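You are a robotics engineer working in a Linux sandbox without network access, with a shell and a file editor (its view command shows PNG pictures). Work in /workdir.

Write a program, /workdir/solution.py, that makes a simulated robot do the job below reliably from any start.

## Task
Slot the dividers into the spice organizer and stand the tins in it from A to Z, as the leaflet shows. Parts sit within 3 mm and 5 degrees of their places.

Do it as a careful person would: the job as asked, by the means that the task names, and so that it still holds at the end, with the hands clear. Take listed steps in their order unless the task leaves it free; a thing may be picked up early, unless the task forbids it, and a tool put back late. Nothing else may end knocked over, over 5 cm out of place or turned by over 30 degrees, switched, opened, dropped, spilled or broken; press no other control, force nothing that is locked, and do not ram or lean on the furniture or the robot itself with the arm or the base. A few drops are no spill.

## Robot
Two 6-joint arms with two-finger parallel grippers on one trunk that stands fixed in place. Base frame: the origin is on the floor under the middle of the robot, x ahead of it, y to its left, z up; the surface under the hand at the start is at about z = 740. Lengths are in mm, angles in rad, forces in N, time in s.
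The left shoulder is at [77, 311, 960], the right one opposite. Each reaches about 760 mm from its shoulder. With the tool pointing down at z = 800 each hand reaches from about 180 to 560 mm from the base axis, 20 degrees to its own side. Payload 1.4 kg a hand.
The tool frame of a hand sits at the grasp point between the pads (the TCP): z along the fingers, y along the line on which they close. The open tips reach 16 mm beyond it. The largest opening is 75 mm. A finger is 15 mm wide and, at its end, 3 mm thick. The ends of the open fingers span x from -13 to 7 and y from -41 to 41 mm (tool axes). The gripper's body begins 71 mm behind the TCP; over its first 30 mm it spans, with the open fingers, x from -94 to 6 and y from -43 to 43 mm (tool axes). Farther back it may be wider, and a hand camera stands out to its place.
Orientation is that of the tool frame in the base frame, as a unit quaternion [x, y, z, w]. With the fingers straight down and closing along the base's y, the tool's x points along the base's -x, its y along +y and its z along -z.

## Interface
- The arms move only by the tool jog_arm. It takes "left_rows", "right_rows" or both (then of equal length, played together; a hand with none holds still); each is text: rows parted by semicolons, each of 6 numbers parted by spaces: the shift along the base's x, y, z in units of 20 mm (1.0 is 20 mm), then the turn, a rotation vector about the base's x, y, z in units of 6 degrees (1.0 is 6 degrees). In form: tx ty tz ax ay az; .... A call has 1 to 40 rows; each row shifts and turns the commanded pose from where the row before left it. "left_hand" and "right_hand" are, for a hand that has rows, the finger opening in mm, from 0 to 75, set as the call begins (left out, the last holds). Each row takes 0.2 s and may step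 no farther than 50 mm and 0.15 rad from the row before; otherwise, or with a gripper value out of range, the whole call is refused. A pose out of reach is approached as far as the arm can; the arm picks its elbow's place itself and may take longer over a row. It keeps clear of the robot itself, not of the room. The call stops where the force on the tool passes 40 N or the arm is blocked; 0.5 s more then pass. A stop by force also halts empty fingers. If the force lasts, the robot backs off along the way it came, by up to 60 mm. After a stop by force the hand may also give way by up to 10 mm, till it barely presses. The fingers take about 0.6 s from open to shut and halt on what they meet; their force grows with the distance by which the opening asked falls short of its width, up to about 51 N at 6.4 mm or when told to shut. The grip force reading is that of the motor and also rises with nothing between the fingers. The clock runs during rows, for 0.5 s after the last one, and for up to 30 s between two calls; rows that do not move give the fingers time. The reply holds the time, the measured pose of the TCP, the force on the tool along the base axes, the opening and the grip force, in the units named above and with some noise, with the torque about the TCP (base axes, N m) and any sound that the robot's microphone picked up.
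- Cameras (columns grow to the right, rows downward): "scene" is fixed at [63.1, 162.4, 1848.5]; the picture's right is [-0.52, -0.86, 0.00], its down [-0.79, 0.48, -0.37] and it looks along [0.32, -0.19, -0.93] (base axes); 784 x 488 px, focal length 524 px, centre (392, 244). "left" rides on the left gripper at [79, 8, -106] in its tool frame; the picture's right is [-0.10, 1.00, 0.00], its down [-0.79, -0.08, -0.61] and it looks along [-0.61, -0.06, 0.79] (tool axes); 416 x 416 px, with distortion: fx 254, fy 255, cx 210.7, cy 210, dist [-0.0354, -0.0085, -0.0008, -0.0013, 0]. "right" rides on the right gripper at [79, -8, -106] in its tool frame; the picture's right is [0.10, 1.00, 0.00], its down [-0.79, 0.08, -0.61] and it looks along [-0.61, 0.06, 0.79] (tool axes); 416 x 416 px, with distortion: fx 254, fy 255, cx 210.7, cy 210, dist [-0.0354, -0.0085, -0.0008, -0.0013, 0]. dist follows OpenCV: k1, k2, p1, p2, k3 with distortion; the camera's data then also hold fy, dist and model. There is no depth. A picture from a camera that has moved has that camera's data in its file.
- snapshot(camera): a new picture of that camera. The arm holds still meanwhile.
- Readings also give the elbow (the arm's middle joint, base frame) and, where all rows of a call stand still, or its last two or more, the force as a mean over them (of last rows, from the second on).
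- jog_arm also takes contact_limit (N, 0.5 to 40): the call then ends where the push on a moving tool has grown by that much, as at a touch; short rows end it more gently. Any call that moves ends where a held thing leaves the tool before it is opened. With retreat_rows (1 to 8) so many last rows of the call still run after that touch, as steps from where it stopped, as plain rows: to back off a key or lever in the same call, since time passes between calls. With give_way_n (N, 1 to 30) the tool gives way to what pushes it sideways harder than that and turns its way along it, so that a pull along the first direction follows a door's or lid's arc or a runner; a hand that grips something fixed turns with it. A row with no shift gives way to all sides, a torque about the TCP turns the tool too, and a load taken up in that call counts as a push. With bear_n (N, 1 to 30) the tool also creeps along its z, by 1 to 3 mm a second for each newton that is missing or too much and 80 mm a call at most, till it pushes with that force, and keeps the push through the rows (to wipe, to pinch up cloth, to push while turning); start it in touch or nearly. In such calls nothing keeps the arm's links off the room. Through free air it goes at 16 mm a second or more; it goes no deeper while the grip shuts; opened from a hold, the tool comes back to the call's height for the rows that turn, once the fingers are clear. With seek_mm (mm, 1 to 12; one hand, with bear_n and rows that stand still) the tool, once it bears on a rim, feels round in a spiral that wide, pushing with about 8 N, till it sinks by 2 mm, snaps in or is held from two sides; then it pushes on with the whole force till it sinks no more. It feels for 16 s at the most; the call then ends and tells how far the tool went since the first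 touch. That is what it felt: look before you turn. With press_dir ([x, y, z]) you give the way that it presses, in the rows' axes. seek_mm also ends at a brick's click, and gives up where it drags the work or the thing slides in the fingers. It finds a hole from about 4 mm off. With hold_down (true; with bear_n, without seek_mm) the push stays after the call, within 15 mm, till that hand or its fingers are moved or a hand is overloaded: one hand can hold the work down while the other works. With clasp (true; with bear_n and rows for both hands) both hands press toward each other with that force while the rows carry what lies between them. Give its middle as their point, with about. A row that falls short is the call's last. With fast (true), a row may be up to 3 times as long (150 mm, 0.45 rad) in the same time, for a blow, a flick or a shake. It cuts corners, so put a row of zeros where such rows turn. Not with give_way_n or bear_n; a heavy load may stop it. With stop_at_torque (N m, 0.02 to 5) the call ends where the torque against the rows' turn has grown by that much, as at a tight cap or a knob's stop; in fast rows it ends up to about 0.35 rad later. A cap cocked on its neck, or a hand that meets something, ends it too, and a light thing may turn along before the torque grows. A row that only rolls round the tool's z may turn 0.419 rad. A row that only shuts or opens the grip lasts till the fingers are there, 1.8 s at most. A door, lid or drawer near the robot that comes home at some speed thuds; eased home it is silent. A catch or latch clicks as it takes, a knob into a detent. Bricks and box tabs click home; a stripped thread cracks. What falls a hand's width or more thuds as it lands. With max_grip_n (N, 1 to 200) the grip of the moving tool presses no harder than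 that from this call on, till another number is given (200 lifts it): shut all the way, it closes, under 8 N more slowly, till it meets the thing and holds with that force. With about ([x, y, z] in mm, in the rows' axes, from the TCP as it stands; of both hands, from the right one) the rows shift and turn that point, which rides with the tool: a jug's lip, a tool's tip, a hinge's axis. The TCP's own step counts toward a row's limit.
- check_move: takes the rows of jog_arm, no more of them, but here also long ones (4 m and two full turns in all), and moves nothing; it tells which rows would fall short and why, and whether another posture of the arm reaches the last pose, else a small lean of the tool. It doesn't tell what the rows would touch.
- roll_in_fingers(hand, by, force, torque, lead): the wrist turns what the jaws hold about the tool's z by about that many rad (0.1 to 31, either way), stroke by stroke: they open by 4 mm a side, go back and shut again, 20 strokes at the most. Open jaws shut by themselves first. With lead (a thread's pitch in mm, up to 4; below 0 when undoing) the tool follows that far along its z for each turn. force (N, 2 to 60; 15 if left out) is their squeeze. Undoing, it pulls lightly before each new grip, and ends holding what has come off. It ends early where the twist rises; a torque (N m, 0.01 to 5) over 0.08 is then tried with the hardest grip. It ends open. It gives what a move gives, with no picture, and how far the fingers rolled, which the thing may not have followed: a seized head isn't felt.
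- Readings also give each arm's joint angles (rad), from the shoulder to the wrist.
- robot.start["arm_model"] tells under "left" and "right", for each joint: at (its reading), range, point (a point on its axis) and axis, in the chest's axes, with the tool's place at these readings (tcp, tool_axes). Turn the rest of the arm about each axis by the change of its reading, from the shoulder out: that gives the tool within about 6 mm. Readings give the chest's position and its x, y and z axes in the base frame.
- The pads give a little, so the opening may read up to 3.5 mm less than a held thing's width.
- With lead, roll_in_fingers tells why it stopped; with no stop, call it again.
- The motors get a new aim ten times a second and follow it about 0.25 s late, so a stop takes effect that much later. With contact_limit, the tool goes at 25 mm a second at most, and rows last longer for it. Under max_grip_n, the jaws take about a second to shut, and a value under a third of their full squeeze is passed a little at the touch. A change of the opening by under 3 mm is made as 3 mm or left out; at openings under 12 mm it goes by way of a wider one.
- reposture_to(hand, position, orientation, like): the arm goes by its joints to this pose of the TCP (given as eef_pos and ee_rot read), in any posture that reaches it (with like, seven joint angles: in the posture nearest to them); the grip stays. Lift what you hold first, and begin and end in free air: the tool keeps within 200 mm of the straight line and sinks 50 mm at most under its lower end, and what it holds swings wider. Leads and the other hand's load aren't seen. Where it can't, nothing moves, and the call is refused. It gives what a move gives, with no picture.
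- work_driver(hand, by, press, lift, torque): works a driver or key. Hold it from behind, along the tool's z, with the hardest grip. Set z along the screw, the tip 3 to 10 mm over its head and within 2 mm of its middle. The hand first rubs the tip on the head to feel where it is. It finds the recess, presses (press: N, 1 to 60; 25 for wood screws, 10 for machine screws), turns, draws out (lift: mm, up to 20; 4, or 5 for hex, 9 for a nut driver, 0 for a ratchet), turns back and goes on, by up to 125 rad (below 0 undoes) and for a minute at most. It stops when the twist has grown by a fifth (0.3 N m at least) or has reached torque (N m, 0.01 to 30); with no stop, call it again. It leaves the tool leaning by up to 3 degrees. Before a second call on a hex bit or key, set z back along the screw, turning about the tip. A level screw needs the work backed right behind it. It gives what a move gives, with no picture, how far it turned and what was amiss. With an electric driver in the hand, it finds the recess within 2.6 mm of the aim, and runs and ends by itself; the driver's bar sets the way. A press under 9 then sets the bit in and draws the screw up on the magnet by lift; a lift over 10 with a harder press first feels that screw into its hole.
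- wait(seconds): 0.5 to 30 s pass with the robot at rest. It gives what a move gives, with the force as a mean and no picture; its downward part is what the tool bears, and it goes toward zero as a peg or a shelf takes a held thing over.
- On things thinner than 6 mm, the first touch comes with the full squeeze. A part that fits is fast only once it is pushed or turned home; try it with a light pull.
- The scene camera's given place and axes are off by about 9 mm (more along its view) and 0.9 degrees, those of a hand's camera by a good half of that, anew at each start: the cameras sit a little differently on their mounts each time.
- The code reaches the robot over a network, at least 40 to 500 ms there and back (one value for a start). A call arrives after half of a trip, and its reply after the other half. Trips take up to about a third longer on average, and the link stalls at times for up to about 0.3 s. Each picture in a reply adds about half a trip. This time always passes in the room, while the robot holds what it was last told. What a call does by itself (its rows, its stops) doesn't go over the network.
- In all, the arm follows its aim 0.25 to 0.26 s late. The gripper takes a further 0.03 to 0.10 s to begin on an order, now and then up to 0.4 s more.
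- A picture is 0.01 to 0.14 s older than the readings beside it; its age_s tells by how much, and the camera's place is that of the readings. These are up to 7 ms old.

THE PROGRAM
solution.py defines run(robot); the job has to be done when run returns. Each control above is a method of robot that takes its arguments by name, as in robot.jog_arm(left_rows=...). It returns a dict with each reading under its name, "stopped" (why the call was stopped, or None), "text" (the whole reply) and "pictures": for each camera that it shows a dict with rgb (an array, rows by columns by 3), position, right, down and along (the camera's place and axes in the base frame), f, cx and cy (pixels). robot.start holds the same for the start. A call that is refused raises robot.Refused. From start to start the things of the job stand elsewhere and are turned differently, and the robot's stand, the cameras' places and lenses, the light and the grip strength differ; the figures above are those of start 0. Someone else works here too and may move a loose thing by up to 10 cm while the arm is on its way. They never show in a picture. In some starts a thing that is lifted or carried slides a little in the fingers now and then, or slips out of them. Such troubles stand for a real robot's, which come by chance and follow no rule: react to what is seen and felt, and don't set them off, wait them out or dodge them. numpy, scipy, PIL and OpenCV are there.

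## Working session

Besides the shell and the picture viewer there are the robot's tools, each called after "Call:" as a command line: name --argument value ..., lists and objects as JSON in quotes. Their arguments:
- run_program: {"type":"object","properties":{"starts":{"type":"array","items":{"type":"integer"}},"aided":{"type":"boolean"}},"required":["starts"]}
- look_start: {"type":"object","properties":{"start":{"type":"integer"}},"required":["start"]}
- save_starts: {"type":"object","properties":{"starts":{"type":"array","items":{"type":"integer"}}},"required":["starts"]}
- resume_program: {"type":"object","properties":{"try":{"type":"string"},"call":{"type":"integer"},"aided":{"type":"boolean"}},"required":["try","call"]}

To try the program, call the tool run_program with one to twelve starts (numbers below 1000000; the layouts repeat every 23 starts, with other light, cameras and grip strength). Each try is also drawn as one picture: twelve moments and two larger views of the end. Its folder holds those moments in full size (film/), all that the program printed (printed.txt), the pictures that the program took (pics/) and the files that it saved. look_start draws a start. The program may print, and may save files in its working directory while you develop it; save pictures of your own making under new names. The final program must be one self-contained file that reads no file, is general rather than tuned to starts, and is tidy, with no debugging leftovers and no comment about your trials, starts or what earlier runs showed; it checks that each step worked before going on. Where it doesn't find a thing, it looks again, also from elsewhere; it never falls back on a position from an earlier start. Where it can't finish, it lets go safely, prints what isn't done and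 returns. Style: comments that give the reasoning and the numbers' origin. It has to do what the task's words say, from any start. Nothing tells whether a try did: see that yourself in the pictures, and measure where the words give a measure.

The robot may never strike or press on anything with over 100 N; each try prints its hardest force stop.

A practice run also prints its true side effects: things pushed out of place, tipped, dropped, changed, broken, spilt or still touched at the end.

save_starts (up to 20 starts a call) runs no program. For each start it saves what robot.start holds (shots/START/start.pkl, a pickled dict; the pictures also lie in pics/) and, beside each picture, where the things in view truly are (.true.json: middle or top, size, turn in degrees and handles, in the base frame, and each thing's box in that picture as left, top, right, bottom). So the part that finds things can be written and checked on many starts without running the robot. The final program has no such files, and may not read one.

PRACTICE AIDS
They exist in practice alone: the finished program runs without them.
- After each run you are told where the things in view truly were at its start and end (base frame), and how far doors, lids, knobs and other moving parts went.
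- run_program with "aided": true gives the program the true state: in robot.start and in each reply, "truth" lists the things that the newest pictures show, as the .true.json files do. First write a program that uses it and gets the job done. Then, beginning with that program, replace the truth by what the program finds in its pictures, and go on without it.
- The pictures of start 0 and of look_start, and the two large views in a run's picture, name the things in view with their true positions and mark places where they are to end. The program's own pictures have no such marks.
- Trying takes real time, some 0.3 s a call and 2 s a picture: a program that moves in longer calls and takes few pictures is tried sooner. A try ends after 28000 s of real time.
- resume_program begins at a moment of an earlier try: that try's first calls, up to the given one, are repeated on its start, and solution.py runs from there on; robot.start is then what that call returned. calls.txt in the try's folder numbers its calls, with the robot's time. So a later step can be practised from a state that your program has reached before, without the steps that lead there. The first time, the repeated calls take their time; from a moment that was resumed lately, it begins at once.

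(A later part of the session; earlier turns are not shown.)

```bash
cd /workdir && cat m/g_motion.py m/h_survey.py
```

```text
# ---------------------------------------------------------------- moving an arm

class Trouble(Exception):
    """A step did not go as planned; the caller looks again and decides what to do."""


class Missing(Trouble):
    """A search of the whole table has not found a part."""


class BoxMoved(Trouble):
    """The organizer is not where it was."""


def between(start, end, shift_step, turn_step=4 * DEG):
    """Poses on the straight way from start (left out) to end."""
    shift, rotation = end[:3, 3] - start[:3, 3], to_twist(inverse(start) @ end)[3:]
    count = int(max(1, np.ceil(np.linalg.norm(shift) / shift_step), np.ceil(np.linalg.norm(rotation) / turn_step)))
    return [pose(*shift * k) @ start @ from_twist(np.r_[0, 0, 0, rotation * k]) for k in np.linspace(0, 1, count + 1)[1:]]


class Arm(Calibration):
    """One arm. All poses are true ones; the calibration turns them into what the motors are told."""

    def __init__(self, robot, hand, bench):
        super().__init__(hand)
        self.robot, self.bench, self.reply = robot, bench, robot.start
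        self.command = self.reading          # rows count from the last command, not from the reading
        self.part, self.held = None, None    # what the hand holds, and its pose in the tool frame
        self.other = None                    # the other arm

    @property
    def reading(self):
        return frame(Rotation.from_quat(self.reply[self.hand + "_ee_rot"]).as_matrix(), self.reply[self.hand + "_eef_pos"])

    @property
    def tool(self):
        """Where the tool has got to."""
        return self.tool_at(joints_for(self.hand, self.reading))

    @property
    def aim(self):
        """Where the tool was last told to be."""
        return self.tool_at(joints_for(self.hand, self.command))

    @property
    def opening(self):
        return self.reply[self.hand + "_gripper_width"]

    @property
    def force(self):
        return np.array(self.reply[self.hand + "_force"])

    def look(self):
        """A new picture, in which what the hand holds is left out."""
        picture = Picture(self, self.robot.snapshot(camera=self.hand)["pictures"][self.hand], self.opening)
        if self.part is not None:
            picture.cover_part(self.part.shape, picture.tool @ self.held)
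        return picture

    def play(self, path, rest=2, opening=None, touching=False, **options):
        """Go through a list of joint readings, then rest for some rows. Tells why it stopped early, if it did.

        In free air the next move counts from where the tool came to rest. While it is touching something
        it counts from the command, so that the soft joints keep up their push.
        """
        commands = [self.command] + [forward(self.hand, joints) for joints in path]
        commands += commands[-1:] * rest
        if opening is not None:
            options[self.hand + "_hand"] = float(opening)
        for first in range(0, len(commands) - 1, 40):
            part = commands[first:first + 41]
            rows = [np.r_[(b[:3, 3] - a[:3, 3]) / 20, to_twist(b @ inverse(a))[3:] / (6 * DEG)]
                    for a, b in zip(part, part[1:])]
            text = "; ".join(" ".join(f"{value:.5f}" for value in row) for row in rows)
            self.reply = self.robot.jog_arm(**{self.hand + "_rows": text}, **options)
            stopped = self.reply["stopped"] or ("out of reach" in self.reply["text"] and "out of reach")
            if stopped:
                break
        self.command = commands[-1] if touching and not stopped else self.reading
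        if self.part is not None and ("left the tool" in (stopped or "") or self.opening < self.part.shape.half[1] / 2.5):
            part, self.part = self.part, None
            place = self.tool @ self.held
            part.pose, part.lost = pose(*place[:2, 3], TABLE_Z) @ turn("z", heading_of(place)), True
            raise Trouble(f"the {part.name} slipped out of the fingers")
        return stopped

    def reachable(self, tool):
        """The pose itself or, if it is a little too far, the nearest one that leaves 5 mm of reach to spare."""
        inward = shoulder(self.hand) - (tool @ inverse(WRIST_TO_TOOL))[:3, 3]
        options = pose(*np.outer(inward / np.linalg.norm(inward), np.arange(0, 25, 0.5))) @ tool
        joints = self.joints_for(options)
        return options[np.argmax((joint_room(joints) > 0.03) & (joints[:, 2] > STRAIGHT_ELBOW + 0.28))]

    def line(self, stops, step):
        return [self.joints_for(self.reachable(at)) for a, b in zip(stops, stops[1:]) for at in between(a, b, step)]

    def arc(self, start, goal):
        """The way on which all joints turn evenly, so that none leaves its range; it starts and ends softly."""
        start, end = self.joints_for(start), self.joints_for(goal)
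        pace = 1.0 if self.part is None else 0.4     # a load is carried gently, so that it is not flung if it slips
        for count in range(1, 400):
            share = np.linspace(0, 1, count + 1)[:, None]
            path = start + (end - start) * (share - np.sin(2 * np.pi * share) / (3 * np.pi))
            tools = forward(self.hand, path)
            steps = np.abs([to_twist(inverse(a) @ b) for a, b in zip(tools, tools[1:])])
            if (np.linalg.norm(steps.reshape(-1, 2, 3), axis=2) < pace * np.array([40, 0.14])).all():
                return list(path[1:])

    def slide(self, *goals, step=15.0, **options):
        """Go to each of the tool poses in a straight line."""
        return self.play(self.line([self.aim, *goals], step), **options)

    def settle(self, goal, step=8.0, tolerance=0.7):
        """Go to a pose in free air. Friction leaves the tool about 1 mm off, anew each time, so try till it is near."""
        for again in range(6):
            if self.slide(goal, step=step, rest=2) or apart(self.tool, goal) < tolerance * (1 + again / 6):
                break

    def grip(self, opening, **options):
        return self.play([], rest=5, opening=opening, **options)

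    def spheres(self):
        """The outline of the hand and of what it holds."""
        spheres = hand_spheres(self.opening)
        if self.part is not None:
            (length, width), height = self.part.shape.half, self.part.shape.height
            points = list(product(np.linspace(-length, length, int(length / 12) + 2), (-width, width), (0, height)))
            spheres = np.vstack([spheres, np.c_[apply(self.held, points), np.zeros(len(points))]])
        return spheres

    def obstacles(self):
        """What stands on the table, the other hand's load, and endlessly tall blocks round that hand and its arm."""
        tool, spheres, load = self.other.tool, hand_spheres(self.other.opening), self.other.part
        upright = pose(*tool[:2, 3], TABLE_Z) @ turn("z", yaw_of(tool))
        centres = apply(inverse(upright) @ tool, spheres[:, :3])[:, :2]
        low, high = (centres - spheres[:, 3:]).min(0), (centres + spheres[:, 3:]).max(0)
        hand = Solid(upright @ pose(*(low + high) / 2), (high - low) / 2 + ARM_MARGIN, np.inf, 30.0)
        solids = self.bench.solids(but=(self.part, load)) + [hand, links_of(self.other.hand, tool)]
        if load is not None:
            solids.append(Solid(tool @ self.other.held, load.shape.half + ARM_MARGIN, load.shape.height + ARM_MARGIN))
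        return solids

    def raised(self, tool, extra=0.0):
        """The pose above this one in which hand and load pass over all tins."""
        spheres = self.spheres()
        lowest = (apply(tool, spheres[:, :3])[:, 2] - spheres[:, 3]).min()
        return self.reachable(pose(z=max(0, CRUISE_Z + extra - lowest)) @ tool)

    def drawn_in(self, tool, radius):
        """The pose turned upright and drawn back towards the shoulder, short of the leaflet."""
        out = tool[:2, 3] - shoulder(self.hand)[:2]
        heading = np.arctan2(out[1], out[0])
        yaw = heading + np.clip(wrapped(yaw_of(tool) - heading), -1.2, 1.2)
        place = shoulder(self.hand)[:2] + out * min(1, radius / np.linalg.norm(out))
        return self.raised(hand_pose([*place, tool[2, 3]], yaw, 0.6 * lean_of(tool)), 25)

    def route(self, goal):
        """A way up, over and down to a tool pose, and its smallest gap: the first of a few that keeps well clear."""
        start, solids, best = self.aim, self.obstacles(), ([], -np.inf)
        for extra, radius in ((0, None), (25, None), (50, None), (0, 440), (0, 360), (0, 280), (0, 220)):
            stops = [self.raised(start, extra), self.raised(goal, extra)]
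            if radius:
                stops[1:1] = self.drawn_in(start, radius), self.drawn_in(goal, radius)
            if joint_room(self.joints_for(np.array(stops[1:]))).min() < 0:
                continue
            over = [joints for a, b in zip(stops, stops[1:]) for joints in self.arc(a, b)]
            gap = arm_clearance(self.hand, np.array([self.tool_at(joints) for joints in over]), self.spheres(), solids).min()
            if gap > best[1]:
                best = self.line([start, stops[0]], 20) + over + self.line([stops[-1], goal], 15), gap
            if gap > 14:
                break
        return best

    def travel(self, goal, make_way=True, **options):
        """Go to a tool pose through free air; the other arm makes way if need be."""
        path, gap = self.route(goal)
        if gap < 14 and make_way and self.other.part is None:
            self.other.park()
            path, gap = self.route(goal)
        if gap < 2:
            raise Trouble(f"there is no free way for the {self.hand} arm")
        stopped = self.play(path, rest=3, **options)
        if stopped and (stopped != "out of reach" or np.linalg.norm((self.tool - goal)[:3, 3]) > 8):
            reached = np.argmin(np.abs(path - joints_for(self.hand, self.reading)).max(1))
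            self.play(self.arc(self.aim, self.tool_at(path[max(reached - 4, 0)])))       # back off the way it came
            raise Trouble(f"the {self.hand} arm was stopped on its way: {stopped}")

    def rise(self):
        """Go straight up until hand and load are above all tins."""
        self.slide(self.raised(self.aim), step=12)

    def polar(self, radius, inward, z, lean):
        """A tool pose that faces away from the shoulder; inward is its heading towards the other arm, in degrees."""
        yaw = -SIDE[self.hand] * inward * DEG
        position = shoulder(self.hand) * [1, 1, 0] + [radius * np.cos(yaw), radius * np.sin(yaw), z]
        return hand_pose(position, yaw, lean * DEG)

    def park(self):
        """Wait at the robot's side, out of the other arm's way."""
        rest = self.polar(250, -45, 970, 0)
        if np.linalg.norm((self.tool - rest)[:3, 3]) > 30:
            self.travel(rest, make_way=False)

    def view(self, point, distance, aside, lean):
        """A picture of the point from about this distance, aside and lean (degrees); None if it is out of reach."""
        outward = np.arctan2(*(point - shoulder(self.hand))[1::-1])
        tool = viewpoint(self, point, distance, outward + aside * DEG, lean * DEG, self.bench.solids(but=[self.part]))
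        if tool is None:
            return None
        self.travel(tool, opening=None if self.part else 75)
        return self.look()


# ---------------------------------------------------------------- looking over the table

# Tool poses (radius, heading inward, height, lean) that are safe before anything is known, and whose
# pictures together show an arm's half of the table.
SWEEP = ((190, -30, 1000, 0), (190, 30, 1000, 0), (330, 28, 1020, 10), (430, 22, 1020, 25),
         (430, -2, 1020, 25), (430, -26, 1020, 25), (330, -22, 1020, 10), (270, -52, 1000, 0))
# Views of the organizer (distance, aside, lean) that bend every joint differently.
CLOSE_VIEWS = ((260, 50, 0), (230, 70, 25), (240, 0, 30), (240, -60, 20), (240, -50, 0))


def calibrate(arm):
    """Sweep over the table, then look closely at the organizer. Returns the pictures."""
    arm.forget()
    arm.other.park()
    pictures = []
    for view in SWEEP:
        arm.travel(arm.polar(*view), opening=75)
        pictures.append(arm.look())
    arm.learn_white(pictures)
    arm.learn_fingers(pictures)
    scores, guesses = zip(*[guess_box(picture.develop()) for picture in pictures])
    distant = [picture for picture, score in zip(pictures, scores) if score > 250]      # a whole organizer scores 800
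    if not distant:
        raise Trouble(f"the {arm.hand} hand does not see the organizer")
    arm.box_guess = guesses[np.argmax(scores)]
    close = [arm.view(arm.box[:3, 3] + [0, 0, 40], *view) for view in CLOSE_VIEWS]
    close = [picture for picture in close if picture is not None]
    if len(close) < 4 or np.sort(arm.learn_box(close, distant))[1] < 0.3:
        raise Trouble(f"the {arm.hand} hand's pictures of the organizer do not agree")
    say('CAL', arm.hand, np.round([f.share for f in arm.box_fits.values()], 2), arm.values[:6] / DEG, round(arm.values[16], 1))
    return pictures + close


def line_up(left, right):
    """Shift each arm's world so that both have the organizer at one place, and return that place."""
    shift, angle = (right.box - left.box)[:3, 3], wrapped(heading_of(right.box) - heading_of(left.box), np.pi)
    say('LINEUP', shift, angle / DEG)
    if np.linalg.norm(shift) > 40 or abs(angle) > 6 * DEG:       # more than the joints' offsets can explain
        raise Trouble("the organizer was moved between the two arms' looks")
    box = pose(*shift / 2) @ left.box @ turn("z", angle / 2)
    for arm in (left, right):
        arm.base = box @ turn("z", np.pi * np.round((heading_of(arm.box) - heading_of(box)) / np.pi)) @ inverse(arm.box)
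    return box


def assign(parts, places, votes):
    """Give the places that were found to the parts that match them best. Votes has a row for each place.

    A part most likely stands where it stood; it takes good evidence to move one that nobody misses.
    """
    trust = [3 if part.pose is not None and apart(part.pose, place) < 16 else 1 if part.lost else 0.4
             for place in places for part in parts]
    scores = np.reshape(np.ravel(votes) * trust, (len(places), len(parts)))
    for at, which in zip(*linear_sum_assignment(-scores)):
        if scores[at, which] > 0.1:
            if parts[which].lost or apart(parts[which].pose, places[at]) > 8: say('  SEEN', parts[which].name, places[at][:3, 3], 'vote', round(np.reshape(votes, scores.shape)[at, which], 2), 'other', np.delete(np.reshape(votes, scores.shape)[at], which).max(initial=0).round(2), '' if parts[which].pose is None else round(apart(parts[which].pose, places[at])))
            parts[which].pose, parts[which].lost = places[at], False


def notice_tins(bench, pictures):
    """Bring the places of the loose tins that these pictures show up to date."""
    tins = [part for part in bench.parts if part.shape is TIN_SHAPE]
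    loose = [k for k, tin in enumerate(tins) if tin.home is None and (tin.lost or not lies(tin.pose))]
    # A tin seen from more than 280 mm away may appear 25 mm off, which is no news if its place is known.
    sightings = [seen for seen in merged(pictures, [sight_tins(picture, bench.leaflet) for picture in pictures])
                 if all(tin.lost or apart(tin.pose, seen.pose) > 28 or tin.home is None and seen.weight > 3 for tin in tins)]
    assign([tins[k] for k in loose], [seen.pose for seen in sightings], [seen.votes[loose] for seen in sightings])


def notice_upended(bench, tin, pictures):
    """Look in the free cells for a lost tin that has tumbled into one, lid first. It may lean in a corner."""
    for cell in CELLS:
        if any(part.home is not None and apart(part.home, cell) < 15 for part in bench.parts):
            continue
        guess, found = bench.box @ cell @ pose(z=TIN_HEIGHT) @ turn("x", np.pi), []
        guesses = [guess @ pose(x, y) for x, y in ((0, 0), *product((-6, 6), repeat=2))]
        for picture in pictures:
            if picture.shows(picture.pixels_of(apply(guess, ring(TIN_RADIUS + 8, 0, TinShape.ROUND)))).all():
                place, fit = best_of(picture, guesses, outside_box(TIN_SHAPE, bench, tin, guess), spread_of((3, 3, 0.5), 3))
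                found.append((clearness(fit) * read_foot(picture, place)[spice_of(tin)], place))
        if found: say('  UPENDED', cell[:2, 3], np.round([v for v, _ in found], 2))
        if sum(vote for vote, _ in found) > 0.15 * (len(found) + 0.5):       # an empty cell scores less than 0.05
            tin.pose, tin.lost = max(found, key=lambda option: option[0])[1], False


def notice_dividers(bench, pictures):
    """The same for the loose dividers; the long one first, since a piece of it looks like a short one."""
    grid, wood = red_wood_map(pictures)
    wood[within(bench.box, BOX_HALF + 8, grid)] = 0
    for shape in (LONG_SHAPE, SHORT_SHAPE):
        loose = [part for part in bench.parts if part.shape is shape and part.home is None]
        found = find_dividers(pictures, grid, wood, shape, len(loose))
        assign(loose, [place for place, _ in found], [[vote] * len(loose) for _, vote in found])
        for part in loose:
            if not part.lost:
                wood[within(part.pose, shape.half + 10, grid)] = 0


def nearest_arm(arms, point):
    return min(arms, key=lambda arm: np.linalg.norm(point - shoulder(arm.hand)))


def look_around(arms, point, asides=(55, 0, -55), distance=290):
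    """Pictures of a place from several sides."""
    pictures = [nearest_arm(arms, point).view(point, distance, aside, 10) for aside in asides]
    return [picture for picture in pictures if picture is not None]


def survey(arms, bench):
    """Calibrate both arms and find all things."""
    bench.box = None
    pictures = [picture for arm in arms for picture in calibrate(arm)]
    box = line_up(*arms)
    pictures = [picture.develop() for picture in pictures]
    bench.move_box(plate_side(pictures, box))
    bench.leaflet, bench.bare = find_leaflet(pictures), plain_table(pictures)
    notice_tins(bench, pictures)
    notice_dividers(bench, pictures)
    # The short dividers stand close behind each other and hide one another from most sides.
    shorts = [part for part in bench.parts if part.shape is SHORT_SHAPE and not part.lost]
    if 0 < len(shorts) < len(GROOVES):
        middle = np.median([part.pose[:3, 3] for part in shorts], 0) + [0, 0, DIVIDER_HEIGHT / 2]
        notice_dividers(bench, pictures + look_around(arms, middle))


def notice_fallen(arms, bench, part, pictures, refuted):
    """Look for a part that may lie in any way, and check the likeliest places from close by.

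    From there the part itself scores 0.3 or more, and other things less than 0.25.
    """
    for place, score in fallen_poses(pictures, bench, part)[:2]:
        middle = middle_of(part.shape, place)
        if score > 0.2 and all(np.linalg.norm(middle - other) > 40 for other in refuted):
            close = look_around(arms, middle, distance=170 + 0.7 * part.shape.half[0])
            for place, near in fallen_poses(close, bench, part)[:1] if close else ():
                say('  FALLEN', middle, round(score, 2), middle_of(part.shape, place), round(near, 2), 'tilt', round(np.arccos(abs(place[2, 2])) / DEG), getattr(close[0], 'index', ''))
                if near > 0.26:
                    part.pose, part.lost = levelled(right_way_up(close, part.shape, place)), False
                    return
            refuted.append(middle)


def search(arms, bench, part):
    """Look for a part where it was last seen, then all over the table."""
    last = (bench.box if part.pose is None else part.pose)[:3, 3] * [1, 1, 0] + [0, 0, TABLE_Z + 30]
    points = np.array(list(product((310, 470, 630), range(-620, 480, 155), [TABLE_Z + 30])))
    pictures, refuted = [], []
    for point in [None] * (part.pose is not None) + sorted(points, key=lambda point: np.linalg.norm(point - last)):
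        new = look_around(arms, last) if point is None else look_around(arms, point, asides=[0])
        pictures += new
        if new and part.shape is TIN_SHAPE:
            notice_tins(bench, new)
            if part.lost:
                notice_upended(bench, part, new)
        elif new:
            notice_dividers(bench, pictures)
        if new and (part.lost or len(part.tried) > 2):       # after several vain tries it may only seem to stand
            notice_fallen(arms, bench, part, new, refuted)
        if not part.lost:
            return
    raise Missing(f"the {part.name} is nowhere to be seen")


def locate_box(picture, bench, shift=3.0):
    """The organizer's pose as this picture has it, small tilts included: they make up for the arm's errors."""
    box, fit = locate(picture, bench.box, box_shape(bench), spread_of((shift, shift, 2), (0.5, 0.5, shift / 4)))
    if fit.share < 0.2 or fit.support < 30:
        raise BoxMoved("the organizer is not where it was")
    return box


def find_box_again(arms, bench):
    """Look for the organizer after somebody has moved it. It is taken not to have been turned round."""
    arm = next((arm for arm in arms if arm.part is not None), nearest_arm(arms, bench.box[:3, 3]))
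    for aside in (0, 40, -40):
        picture = arm.view(bench.box[:3, 3], 400, aside, 0)
        guess = None if picture is None else guess_box(picture)[1]
        if guess is None:
            continue
        guess = guess @ turn("z", np.pi * np.round((heading_of(bench.box) - heading_of(guess)) / np.pi))
        box, fit = locate(picture, guess, box_shape(bench), spread_of((8, 8, 2), (0.5, 0.5, 3)))
        if fit.share > 0.3:
            return bench.move_box(box)
    raise Trouble("the organizer is nowhere to be seen")
```

```bash
cd /workdir && cat m/i_take.py m/j_divider.py
```

```text
# ---------------------------------------------------------------- taking a part and letting it go

PAD = np.array([-3.0, 0.0, 6.0])         # the middle of a finger's pad in the tool frame


def grip_at(x, z, lean, roll=0):
    """The tool's pose in a part's frame that puts the pads' middle at this point, with the camera on the +x side."""
    return pose(x, 0, z) @ turn("x", roll * DEG) @ hand_pose(np.zeros(3), np.pi, lean * DEG) @ pose(*-PAD)


def crosswise(grip):
    """Whether the jaws close along the part's height: on a divider's edges or a tin's ends."""
    return abs(grip[2, 1]) > 0.7


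def squared(grip, shape):
    """What becomes of a grip as the jaws centre the part and turn it square."""
    axis, pad = 2 if crosswise(grip) else 1, apply(grip, PAD)
    pad[axis] = shape.height / 2 * crosswise(grip)
    rotation, _ = Rotation.align_vectors(np.eye(3)[axis] * np.sign(grip[axis, 1]), grip[:3, 1])
    return frame(rotation.as_matrix() @ grip[:3, :3], pad) @ pose(*-PAD)


def filled(picture, place, shape):
    """The share of a divider's inside that has its colour."""
    pixels = picture.pixels_of(apply(place, shape.core))[None]
    shown = picture.shows(pixels)
    return shape.likeness(picture.sample(pixels))[shown].sum() / (shown.sum() + 1)


def sight(arm, picture, part, doubt):
    """Correct the pose of the part that is to be taken; doubt is how far off it may be."""
    round_one, shape = part.shape is TIN_SHAPE, outside_box(part.shape, arm.bench, part, part.pose)
    if lies(part.pose):
        spread = lying_spread(part.shape, part.pose, doubt)
    else:
        spread = spread_of((doubt, doubt, min(doubt, 3)), (0.4, 0.4, 0.01 if round_one else doubt / 2))
    if round_one:
        found, fit = locate_tin(picture, part.pose, spread, shape)
        say('   sight', getattr(picture, 'index', ''), round(fit.share, 2), round(fit.support), tw(inverse(part.pose) @ found))
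    else:
        found, fit = locate(picture, part.pose, shape, spread, search=doubt > 2)
    if not round_one: say('   filled', filled(picture, found, part.shape))
    if fit.share < 0.22 or not (round_one or filled(picture, found, part.shape) > 0.4):
        part.lost = True
        raise Trouble(f"the {part.name} is not where it was")
    part.pose = levelled(found)


def check_room(arm, part, picture, place, grip):
    """Make sure that no tin has been put where the hand is about to go."""
    notice_tins(arm.bench, [picture])
    if clearance(place @ grip, arm.spheres(), arm.bench.solids(but=[part]), foot=-np.inf) < -2:
        raise Trouble(f"something stands in the way of the {part.name}")


def before(place, grip, distance):
    """The tool's pose so far short of a grip: straight above it, or back along the fingers if the part is askew."""
    return place @ grip @ pose(z=-distance) if lies(place) else pose(z=distance) @ place @ grip


def approach(arm, part, grip):
    """Bring the open fingers round a part. Returns the grip as it is seen to be."""
    arm.slide(before(part.pose, grip, 35), rest=0)
    for _ in range(3):
        if arm.slide(part.pose @ grip, step=8, rest=3) == "out of reach":
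            # The robot keeps the hand off its own deck; the open jaws leave room to stand a little aside.
            arm.slide(pose(x=4) @ arm.aim, pose(x=4) @ part.pose @ grip, step=8, rest=3)
        sight(arm, arm.look(), part, 2)
        seen = inverse(part.pose) @ arm.tool
        say('  at grasp', tw(inverse(grip) @ seen))
        if np.abs(seen - grip)[:3, 3].max() < 7:         # half a pad's width
            return seen
    raise Trouble(f"the fingers do not get round the {part.name}")


def grasp(arm, part, grip, opening):
    """Close the fingers on a part that has just been sighted."""
    seen = approach(arm, part, grip)
    arm.grip(0)
    if abs(arm.opening + 1 - (part.shape.height if crosswise(grip) else 2 * part.shape.half[1])) > 3:
        say('  width', arm.opening)
        arm.grip(opening)
        part.lost = True
        raise Trouble(f"the fingers missed the {part.name}")
    arm.part, arm.held = part, inverse(squared(seen, part.shape))


def take(arm, part, place, grip, opening):
    """Grasp a part and lift it. The place is its pose, turned so that the grip fits it."""
    hover, steep = arm.raised(before(place, grip, 45 * lies(place))), lies(place) or lean_of(grip) < 32 * DEG
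    # From a hand that leans far, the camera sees the lids edge-on; so it first looks from higher up.
    first = None if steep else viewpoint(arm, apply(place, (0, 0, 50)), 200, yaw_of(hover), 25 * DEG, arm.bench.solids())
    arm.travel(hover if first is None else first, opening=opening)
    picture = arm.look()
    part.home, part.pose = None, place
    part.lost = part.shape is TIN_SHAPE and not lies(place)      # a standing tin has to be recognised once more
    check_room(arm, part, picture, place, grip)
    if part.lost or apart(part.pose, place) > 15:
        raise Trouble(f"the {part.name} is not where it was")
    part.pose = pose(*(part.pose - place)[:3, 3]) @ place
    if first is not None:
        arm.travel(arm.raised(part.pose @ grip))
        picture = arm.look()
    sight(arm, picture, part, 3 if part.shape is TIN_SHAPE else 4.5)
    if posture_cost(arm, part.pose @ grip) > posture_cost(arm, place @ grip) + 1.5:
        raise Trouble(f"the {part.name} is harder to reach than it seemed")
    grasp(arm, part, grip, opening)
    arm.slide(pose(z=14) @ arm.aim, step=3, rest=0, touching=True)
    arm.rise()


def touch_down(arm, place, deepest):
    """Lower the held part until the tool stays behind its command by more than friction explains."""
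    for depth in np.arange(1, deepest + 1, 2):
        arm.slide(pose(z=-depth) @ place @ inverse(arm.held), step=2, touching=True)
        if (arm.tool - arm.aim)[2, 3] > 3:
            break
    say('  down', depth, (arm.tool - arm.aim)[:3, 3], tw(inverse(place) @ arm.tool @ arm.held))


def let_go(arm, opening, home=None):
    """Take the push off, open, and rise out of the way."""
    if np.linalg.norm((arm.tool - arm.aim)[:3, 3]) > 0.5:
        arm.slide(arm.tool, step=3, rest=0)
    part, arm.part = arm.part, None
    part.pose, part.home = levelled(arm.tool @ arm.held) if home is None else arm.bench.box @ home, home
    arm.grip(opening)
    arm.rise()


def sliding(arm, doubt):
    """The spread of a part's pose in the fingers: it can only slide and turn between the pads."""
    pad = pose(*apply(inverse(arm.held), PAD))
    if arm.part.shape is TIN_SHAPE:
        return adjoint(pad) @ spread_of((doubt, 0.5, doubt), (0.5, doubt, 0.01))
    return adjoint(pad) @ spread_of((doubt, 0.2, doubt), (0.1, doubt * 40 / arm.part.shape.half[0], 0.05))


def gauge_tin(arm):
    """Measure how the tin sits in the fingers. Returns the picture, with the tin left out."""
    picture = arm.look().develop()
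    found, fit = locate_tin(picture, picture.tool @ arm.held, sliding(arm, 3), slides=(0, 7, 14, 21))
    pad = pose(*apply(inverse(arm.held), PAD)); say('  held', getattr(picture, 'index', ''), round(fit.share, 2), round(fit.support), tw(inverse(picture.tool @ arm.held @ pad) @ found @ pad))
    arm.held = inverse(picture.tool) @ found
    picture.cover_part(TIN_SHAPE, found)
    return picture


def set_down(arm, spot):
    """Put the held part on a bare spot, from which it can be taken with another grip or hand."""
    arm.travel(arm.raised(spot @ inverse(arm.held)))
    picture = gauge_tin(arm) if arm.part.shape is TIN_SHAPE and not crosswise(inverse(arm.held)) else arm.look()
    check_room(arm, arm.part, picture, spot, inverse(arm.held))
    arm.slide(*[pose(z=z) @ spot @ inverse(arm.held) for z in (60, 12)])
    arm.slide(pose(z=6) @ spot @ inverse(arm.held), step=3)
    touch_down(arm, pose(z=4) @ spot, 18)        # the spot may be on the table or on a tray
    let_go(arm, min(arm.opening + 17, 75))


# ---------------------------------------------------------------- standing the tins in

def stand_in(arm, home, opening):
    """Stand the held tin in its cell."""
    bench, tin = arm.bench, arm.part
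    arm.travel(arm.raised(bench.box @ home @ inverse(arm.held)))
    box = locate_box(gauge_tin(arm), bench)
    bench.move_box(box)
    above = [box @ home @ pose(z=z) @ inverse(arm.held) for z in (TIN_HEIGHT + 5, SLOT_DEPTH + 8, SLOT_DEPTH - 10, 1.5)]
    arm.slide(above[0], rest=0)
    for stop in above[1:3]:
        arm.slide(stop, step=6, touching=True)
        say('  entry', (arm.tool - stop)[:3, 3])
        if (arm.tool - stop)[2, 3] > 6:
            raise Trouble(f"the {tin.name} caught on something over its cell")
    # Pressed on the floor, the soft wrist would skid it forward; so it is let go just short of that.
    arm.settle(above[3], step=6)
    say('  down', (arm.tool - above[3])[:3, 3])
    if (arm.tool - above[3])[2, 3] > 8:
        raise Trouble(f"the {tin.name} does not get down to the floor")
    let_go(arm, opening, home)


def tin_in_box(picture, bench, tin, box):
    """The pose in the organizer's frame of a tin that stands in its cell; None if it is not there.

    One picture tells a tin's distance only roughly. Here the floor's known height makes up for that.
    """
    outside = Partly(TIN_SHAPE, box_shape(bench, but=tin).blocks, tin.home)
    guess = box @ pose(z=0.7) @ tin.home         # the rounded rims make the organizer appear this much too low
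    found, fit = locate_tin(picture, guess, spread_of((2.5, 2.5, 0.3), (0.1, 0.1, 0.01)), outside)
    say('   inbox', getattr(picture, 'index', ''), round(fit.share, 2), round(fit.support))
    return pose(*(inverse(box) @ found - tin.home)[:2, 3]) @ tin.home if fit.share > 0.2 else None


TOLERANCE = 1.5                  # of the task's 3 mm; the rest is left for the error of measuring


def centre(arm, tin, home, grip, opening):
    """Shift a tin that stands in its cell until it is seen in the middle. The home is turned so that the grip fits it."""
    bench = arm.bench
    hover = arm.raised(bench.box @ home @ grip)
    if apart(arm.tool, hover) > 10 or abs(wrapped(yaw_of(arm.tool) - yaw_of(hover))) > 0.1:
        arm.travel(hover, opening=opening)
    bias = np.eye(4)
    for tries_left in (3, 2, 1, 0):
        picture = arm.look()
        box = locate_box(picture, bench)
        seen = tin_in_box(picture, bench, tin, box)
        if seen is None:
            tin.home, tin.lost = None, True
            raise Trouble(f"the {tin.name} does not stand in its cell")
        if tin.inspected:        # several views knew better than this one
            bias, tin.inspected = pose(*(tin.home - seen)[:2, 3]), False
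        tin.home = bias @ seen
        say('RESULT', tin.name, 3 - tries_left, (tin.home - home)[:2, 3])
        bench.move_box(box)
        tin.done = apart(tin.home, home) < (TOLERANCE if tries_left else 2.2)
        if tin.done or not tries_left:
            return
        error = (tin.home - home)[:3, 3]
        around = box @ pose(*error) @ home @ grip
        arm.slide(pose(z=25) @ around, rest=0)
        arm.settle(around, tolerance=1.5)
        # As they shut, the jaws push the tin to their middle.
        seen, tool = tin_in_box(arm.look(), bench, tin, box), arm.tool
        aside = 0 if seen is None else (inverse(tool) @ box @ seen)[1, 3]
        arm.grip(0)
        goal = pose(z=1.5) @ pose(*-box[:3, :3] @ error) @ tool @ pose(y=aside)
        arm.settle(goal, step=1, tolerance=0.5)
        say('  shift', round(aside, 1), (arm.tool - goal)[:3, 3])
        arm.grip(opening)
        arm.rise()


def inspect(arms, bench, homes):
    """Measure all tins in the organizer once more, each from both arms' sides. Homes has each tin's proper place.

    A picture tells well where a tin is across the line of sight, and along it the worse the flatter it looks.
    """
    tins = [part for part in bench.parts if part.shape is TIN_SHAPE and part.home is not None]
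    views = {tin: [] for tin in tins}
    for arm, x in product(arms, (-85, 85)):
        picture = arm.view(apply(bench.box, (x, 0, TIN_HEIGHT)), 230, 0, 5)
        box = None if picture is None else locate_box(picture, bench)
        for tin in tins if picture else ():
            lid = box @ pose(*tin.home[:3, 3]) @ pose(z=TIN_HEIGHT)
            if picture.shows(picture.pixels_of(apply(lid, ring(TIN_RADIUS, 0, TinShape.ROUND)))).all():
                views[tin].append((tin_in_box(picture, bench, tin, box), apply(inverse(lid), picture.camera[:3, 3])))
    for tin, seen in views.items():
        # The height of the lid is in doubt by 0.5 mm, which moves it along the line of sight.
        found = [(place[:2, 3], np.linalg.inv(0.1 * np.eye(2) + np.outer(*[0.5 * eye[:2] / eye[2]] * 2)) / (eye @ eye))
                 for place, eye in seen if place is not None]
        if found:
            middle = np.linalg.solve(sum(weight for _, weight in found), sum(weight @ at for at, weight in found))
            say('INSPECT', tin.name, middle - homes[tin.name][:2, 3], 'was', (tin.home - homes[tin.name])[:2, 3], len(seen), np.array([at - middle for at, _ in found]).round(1).tolist())
            tin.home, tin.inspected = pose(*middle - tin.home[:2, 3]) @ tin.home, True
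            tin.done = apart(tin.home, homes[tin.name]) < 1.8
        elif seen:
            say('INSPECT', tin.name, 'gone')
            tin.home, tin.lost, tin.done = None, True, False
    bench.move_box(bench.box)


# ---------------------------------------------------------------- slotting the dividers in

@dataclass
class Threading:
    """The stops of a divider on its way into the grooves: those for the first end, and those for the second.

    The grooves leave 0.3 mm of play, less than the arm can aim. But it gives way by 1 to 3 mm for each
    newton, so each end is pressed on the wall and wiped over its groove, at a slant so that one edge
    catches. A stop gives the first end's lower corner (x from the groove's back, y from its middle, z
    from the rim), then the divider's yaw, tilt and roll in degrees. A corner inside the wood means a push.
    """
    half: float
    start: float = -2.8          # where the first end comes down: just on the rim, or inside the wall
    bearing: float = 5.0         # how hard it then bears on the groove's back

    def __post_init__(self):
        self.wide = 1 + (self.half - SHORT_HALF) / 220       # the farther from the wrist, the more an end lags
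        self.degree = 2 * self.half * DEG                    # how far one degree moves the second end

    def first(self):
        x, wide, degree = self.start, self.wide, self.degree
        tilt = 6 * wide - 1                                  # the long divider has to clear the nearest short one
        return np.array([(x, -3 * wide, 3, 4, tilt, 7),      # hover beside the groove,
                         (x, -3 * wide, -2.5, 4, tilt, 7),   # come down
                         (x, 7 * wide, -3, 6, tilt, 7),      # and wipe across;
                         (1, 7 * wide, -4, 6, tilt, 3),      # if it is inside the wall, bear on that
                         (1, -8 * wide, -4, 5.5, tilt, 3),   # and wipe back;
                         (3, -5 * wide, -5, 2.5, tilt, 3),   # turn straight while the edge stays caught;
                         (4, 0, -5.5, 1.5, 5, 3),            # at the groove's back, the second end is over its lips
                         (self.bearing, 0, -6, 4 * wide / degree, 9 / degree, 3)])

    def second(self, lags=(0.0, 0.0)):
        """Bearing on the groove's back lifts both ends by their lags. Landing lifts the first end by 2 mm more."""
        wide, degree = self.wide, self.degree
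        near, far = -7 - lags[0], -2 - wide - lags[1]
        return np.array([self.first()[-1],
                         (self.bearing, 0, near, 4 * wide / degree, (far - near) / degree, 4),
                         (self.bearing, 0, near, -8 * wide / degree, (far - near) / degree, 4),
                         (3, 0, near - 1, -2 / degree, 0, 1),
                         (1, 0, near - 3, 0, 0, 0)])


def threadings(shape):
    """The ways to try, in turn. Landing on the rim would turn the long divider in the fingers, so that comes last."""
    starts = (-7.0, -2.8) if shape is LONG_SHAPE else (-2.8, -7.0)
    return [Threading(shape.half[0], start, bearing) for start in starts for bearing in (5.0, 7.0)]


def over_slot(half, stop):
    """A divider's pose in its slot's frame at one of those stops."""
    (x, y, z), (yaw, tilt, roll) = stop[:3], stop[3:] * DEG
    return pose(half + x, y, SLOT_DEPTH + z) @ turn("z", yaw) @ turn("y", tilt) @ turn("x", -roll) @ pose(-half)


def wipe(arm, slot, stops):
    """Lead the held divider through the stops, its ends moving by 1.5 mm a row at most."""
    half, rows = arm.part.shape.half[0], []
    for a, b in zip(stops, stops[1:]):
        way = max(np.abs(b - a).max(), np.abs(b - a)[3:5].max() * half * DEG)
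        rows += list(np.linspace(a, b, int(way / 1.5) + 2)[1:])
    stopped = arm.play([arm.joints_for(slot @ over_slot(half, row) @ inverse(arm.held)) for row in rows],
                       rest=0, touching=True)
    return not stopped


def gauge(arm, doubt, slides=(0,)):
    """Measure how the divider sits in the fingers, and return the organizer's pose.

    The hand's own camera looks along the divider and tells only where it is sideways. The other hand's
    camera looks at its face and tells the rest. Both see the organizer, which ties them together.
    """
    own, side, shape, tool = arm.look(), arm.other.look(), arm.part.shape, arm.tool
    box = locate_box(own, arm.bench)
    arm.bench.move_box(box)
    side.cover_part(shape, tool @ arm.held)
    side.cover_hand(tool, arm.opening)
    seen_tool = locate_box(side, arm.bench) @ inverse(box) @ tool
    side.develop()
    side.cover_hand(seen_tool, arm.opening, sides=[np.sign(apply(inverse(tool), side.camera[:3, 3])[1])])
    outside = Partly(shape, box_shape(arm.bench).blocks, inverse(box) @ tool @ arm.held)
    guesses = [seen_tool @ arm.held @ pose(z=-slide) for slide in slides]
    found, _ = best_of(side, guesses, outside, sliding(arm, doubt))
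    say('   filled', filled(side, found, shape))
    own.covered[:] = 0
    before_fingers = Partly(shape, [((-300, -20, -20), (12, 20, 60))], pose(-apply(inverse(arm.held), PAD)[0]))
    found, _ = locate(own, tool @ inverse(seen_tool) @ found, before_fingers,
                      spread_of((0.1, 0.4, 0.1), (0.3, 0.05, 0.3)), search=False)
    arm.held = inverse(tool) @ found
    return box


def corners_in(arm, slot):
    """Where the lower corners of both ends are: along the slot and across it from their places, and over the rim."""
    ends = np.outer([1, -1], [arm.part.shape.half[0], 0, 0])
    seen = apply(inverse(slot) @ arm.tool @ arm.held, ends) - ends - [0, 0, SLOT_DEPTH]
    say('  ends', seen.ravel().round(1), 'F', slot[:3, :3].T @ arm.force, 'held', tw(inverse(arm.held))[[0, 2]], round(np.arcsin(arm.held[2, 0]) / DEG, 1))
    return seen


def push_home(arm, slot):
    """Slide the threaded divider down to the floor, rocking it a little where it binds."""
    for depth in (18, 30, SLOT_DEPTH + 5):
        for rocking in range(3):
            level = slot @ pose(z=SLOT_DEPTH - depth)
            rocks = [pose(x, y) @ turn("x", y * DEG) for x, y in ((2, 2), (-2, 2), (-2, -2), (2, -2))] * (rocking > 0)
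            arm.slide(*[level @ rock @ inverse(arm.held) for rock in (*rocks, pose())], step=3, touching=True)
            height = (inverse(slot) @ arm.tool @ arm.held)[2, 3]
            say('  depth', depth, rocking, round(height, 1), arm.force)
            if height < max(SLOT_DEPTH - depth + 4, 1.5):
                break
        else:
            return False
    return True


def thread(arm, home, way):
    """One attempt to get both ends into their grooves and the divider down on the floor."""
    half, first = way.half, way.first()
    arm.slide(gauge(arm, 3, slides=(0, 8)) @ home @ pose(z=4) @ over_slot(half, first[0]) @ inverse(arm.held), step=5)
    slot = gauge(arm, 1) @ home
    corners_in(arm, slot)
    arm.slide(slot @ over_slot(half, first[0]) @ inverse(arm.held), step=2, rest=0, touching=True)
    if wipe(arm, slot, first):
        slot = gauge(arm, 2) @ home
        ends = corners_in(arm, slot)
        lags = np.clip(ends[:, 2] - apply(over_slot(half, first[-1]), [(half, 0, 0), (-half, 0, 0)])[:, 2] + SLOT_DEPTH, -1, 6)
        say('  lags', lags)
        if ends[0, 0] > -2 and ends[0, 2] < -1.5 and wipe(arm, slot, way.second(lags)):
            slot = gauge(arm, 2) @ home
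            if corners_in(arm, slot)[:, 2].max() < -3 and push_home(arm, slot):
                if corners_in(arm, gauge(arm, 1.5) @ home)[:, 2].max() < 4 - SLOT_DEPTH:
                    return True
    arm.slide(arm.tool, pose(z=12) @ arm.tool, slot @ pose(z=SLOT_DEPTH + 18) @ inverse(arm.held), step=4)
    return False


def post_watcher(arm, slot, margin):
    """Bring the other hand to where its camera looks at the held divider's face."""
    watcher, middle = arm.other, slot[:3, 3] + [0, 0, SLOT_DEPTH + 5]
    outward = np.arctan2(*(middle - shoulder(watcher.hand))[1::-1])
    facing = outward + wrapped(heading_of(slot) + np.pi / 2 - outward, np.pi)
    for extra in (0, 20, 40):
        tool = viewpoint(watcher, middle, 270 + 0.3 * arm.part.shape.half[0], facing, 25 * DEG, watcher.obstacles(), margin + extra)
        if tool is not None:
            say('watch', round(yaw_of(tool) / DEG), round(facing / DEG), round(np.arccos(-tool[2, 2]) / DEG), round(np.linalg.norm((tool @ arm.other.mount)[:3, 3] - middle)))
            with suppress(Trouble):
                return watcher.travel(tool, make_way=False, opening=75)
    raise Trouble("the other hand cannot get a view of the divider")


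def slot_in(arm, home, opening):
    """Thread the held divider into its grooves and let it go."""
    bench = arm.bench
    arm.travel(bench.box @ home @ pose(z=SLOT_DEPTH + 18) @ inverse(arm.held))
    for attempt, way in enumerate(threadings(arm.part.shape)):
        if attempt % 2 == 0:
            post_watcher(arm, bench.box @ home, 16 + 5 * attempt)
        ok = thread(arm, home, way)
        say('RESULT', arm.part.name, attempt, ok)
        if ok:
            arm.part.done = True
            return let_go(arm, opening, home)
    raise Trouble(f"the {arm.part.name} does not go in")
```

```bash
cd /workdir && grep -n "say(\|checkpoint\|tw(" m/[b-e]_*.py; awk 'length>125{print FILENAME": "FNR": "length}' m/[a-y]_*.py | head -60; cat t71.py
```

```text
m/d_calib.py:136:            say('  cal', first, np.round(outcomes[-1][0], 2), len(self.box_fits), self.values[:6] / DEG)
m/e_find.py:23:    if not isinstance(getattr(shape, 'shape', shape), TinShape): say('   fit', type(shape).__name__, getattr(picture, 'index', ''), round(fit.share, 2), round(fit.support), tw(inverse(guess) @ picture.camera @ fit.pose))
m/e_find.py:147:        say('  bar', round(score[at], 2), round(share, 2), whole, round(beyond, 2), place[:3, 3], round(heading_of(place) / DEG))
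m/e_misc.py:47:    say('plate', vote * 1e5)
m/e_toppled.py:178:    say('  signs', np.round(signs, 2))
m/e_find.py: 23: 220
m/e_find.py: 147: 129
m/e_tins.py: 135: 126
m/e_tins.py: 149: 129
m/e_toppled.py: 80: 126
m/e_toppled.py: 122: 132
m/e_toppled.py: 136: 126
m/e_toppled.py: 165: 126
m/f_plan.py: 64: 128
m/h_survey.py: 32: 127
m/h_survey.py: 58: 361
m/h_survey.py: 138: 184
m/i_take.py: 42: 127
m/i_take.py: 146: 191
m/i_take.py: 258: 186
m/j_divider.py: 98: 155
m/j_divider.py: 128: 127
m/j_divider.py: 145: 132
m/j_divider.py: 147: 174
m/k_main.py: 26: 128
m/k_main.py: 114: 296
m/k_main.py: 161: 128
m/k_main.py: 164: 126
m/k_main.py: 173: 186
m/k_main.py: 265: 126
# kinematic dry run of the whole job on all layouts
from dv import *
from multiprocessing import Pool
def fake_play(self,path,rest=2,opening=None,touching=False,**o):
    if len(path):
        if not np.isfinite(path).all() or np.array(path)[:,2].min()<-1.3: raise Trouble(f"the {self.hand} arm cannot reach")
        self.minroom=min(getattr(self,'minroom',9),joint_room(np.array(path)).min())
        self.command=forward(self.hand,path[-1])
    self.reply=dict(self.reply);h=self.hand
    self.reply[h+'_eef_pos']=self.command[:3,3];self.reply[h+'_ee_rot']=Rotation.from_matrix(self.command[:3,:3]).as_quat()
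    if opening is not None: self.reply[h+'_gripper_width']=opening
Arm.play=fake_play
Arm.look=lambda self: True
def scene(i):
    f=f'/tmp/scene{i}.pkl'
    if not os.path.exists(f):
        A,P,T=calibrated(i);P=P['left']+P['right'];arms,bench=set_up(R0);bench.move_box(tpose(T[0]))
        bench.leaflet,bench.bare=find_leaflet(P),plain_table(P);notice_tins(bench,P);notice_dividers(bench,P)
        sh=[t for t in T if 'short' in t['name']]
        for p in bench.parts:
            c=[t for t in T if t['name']==p.name]
            if 'short' in p.name: c=sh[bench.parts.index(p):]
            if c: p.pose=tpose(c[0])
        pickle.dump((bench.box,bench.leaflet,bench.bare,[p.pose for p in bench.parts]),open(f,'wb'))
    return pickle.load(open(f,'rb'))
def one(a):
    i,seed=a;rng=np.random.default_rng(seed*100+i)
    arms,bench=set_up(R0);box,bench.leaflet,bench.bare,poses=scene(i)
    J=pose(*rng.normal(size=2)*5*(seed>0))
    bench.move_box(J@box);bench.leaflet=J@bench.leaflet
    for p,q in zip(bench.parts,poses):
        if q is not None: p.pose,p.lost=J@q,False
    for arm in arms:
        if seed: arm.values[:6]=rng.normal(size=6)*np.array([.3,.5,.5,2.5,2,2])*DEG
        arm.park()
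    out=[];t0=time.time()
    for part,(_,home0) in zip(bench.parts,steps_of(bench)):
        if part.pose is None: continue
        s='';how=HANDLING[part.shape]
        for k in range(8):
            try:
                m=plan(arms,bench,part,home0)
                if m is None: raise Trouble('none')
                arm=m.arm;home=inverse(bench.box)@m.goal
                s+=f"{arm.hand[0]}{lean_of(m.grip)/DEG:.0f}"
                if part.home is not None:
                    arm.travel(arm.raised(m.goal@m.grip));part.done=True;break
                if arm.part is None:
                    part.tried.append(m.start@m.grip)
                    hover=arm.raised(m.start@m.grip)
                    if lean_of(m.grip)>32*DEG:
                        first=viewpoint(arm,apply(m.start,(0,0,50)),200,yaw_of(hover),25*DEG,bench.solids())
                        if first is not None: arm.travel(first,opening=how.wide)
                        else: s+='v'
                    arm.travel(hover,opening=how.wide);arm.slide(m.start@m.grip);arm.grip(2*part.shape.half[1])
                    b=joints_for(arm.hand,arm.command)[2]+1.33
                    if b<.4: s+=f'b{b:.2f}'
                    arm.part,arm.held=part,inverse(squared(m.grip,part.shape));s+="R"*int(abs(m.grip[1,2])>.1);arm.rise()
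                part.tried.append(m.goal@m.grip)
                if not m.final:
                    arm.travel(arm.raised(m.goal@m.grip));arm.slide(m.goal@m.grip);let_go(arm,how.wide);s+='>';continue
                if part.shape is TIN_SHAPE: arm.travel(arm.raised(m.goal@m.grip))
                else:
                    arm.travel(m.goal@pose(z=SLOT_DEPTH+18)@m.grip);post_watcher(arm,m.goal,16)
                    w=arm.other;v=apply(inverse(m.goal),(w.tool@w.mount)[:3,3])-[0,0,45]
                    s+=f'w{np.arctan2(abs(v[0]),abs(v[1]))/DEG:.0f}/{np.linalg.norm(v):.0f}'*int(np.arctan2(abs(v[0]),abs(v[1]))>33*DEG or np.linalg.norm(v)>380)
                arm.slide(m.goal@m.grip);let_go(arm,how.narrow,home)
                if part.shape is not TIN_SHAPE or lean_of(m.grip)<27*DEG: part.done=True;break
                s+='.'
            except Trouble as e:
                s+='['+str(e)[:24]+']'
                for x in arms: x.rise()
        if not part.done:
            s+='FAIL';part.home=home0;bench.move_box(bench.box)
            for x in arms: x.part=None
        out.append(s)
    n=0
    for arm,x in product(arms,(-85,85)):
        try: n+=arm.view(apply(bench.box,(x,0,TIN_HEIGHT)),230,0,5) is not None
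        except Trouble as e: out.append('[insp '+str(e)[:20]+']')
    odd=[f'{p.name[:3]}:{s[:110]}' for p,s in zip(bench.parts+[Part('---',None)]*4,out) if any(c in s for c in '[FwbvR>')]
    return f'{i%23}/{seed} {time.time()-t0:.0f}s i{n} room {min(a.minroom for a in arms):.2f} '+' '.join(odd)
if __name__=='__main__':
    jobs=[(23+i,s) for i in eval(sys.argv[1]) for s in eval(sys.argv[2])]
    print('\n'.join(Pool(2).map(one,jobs,1)))
```

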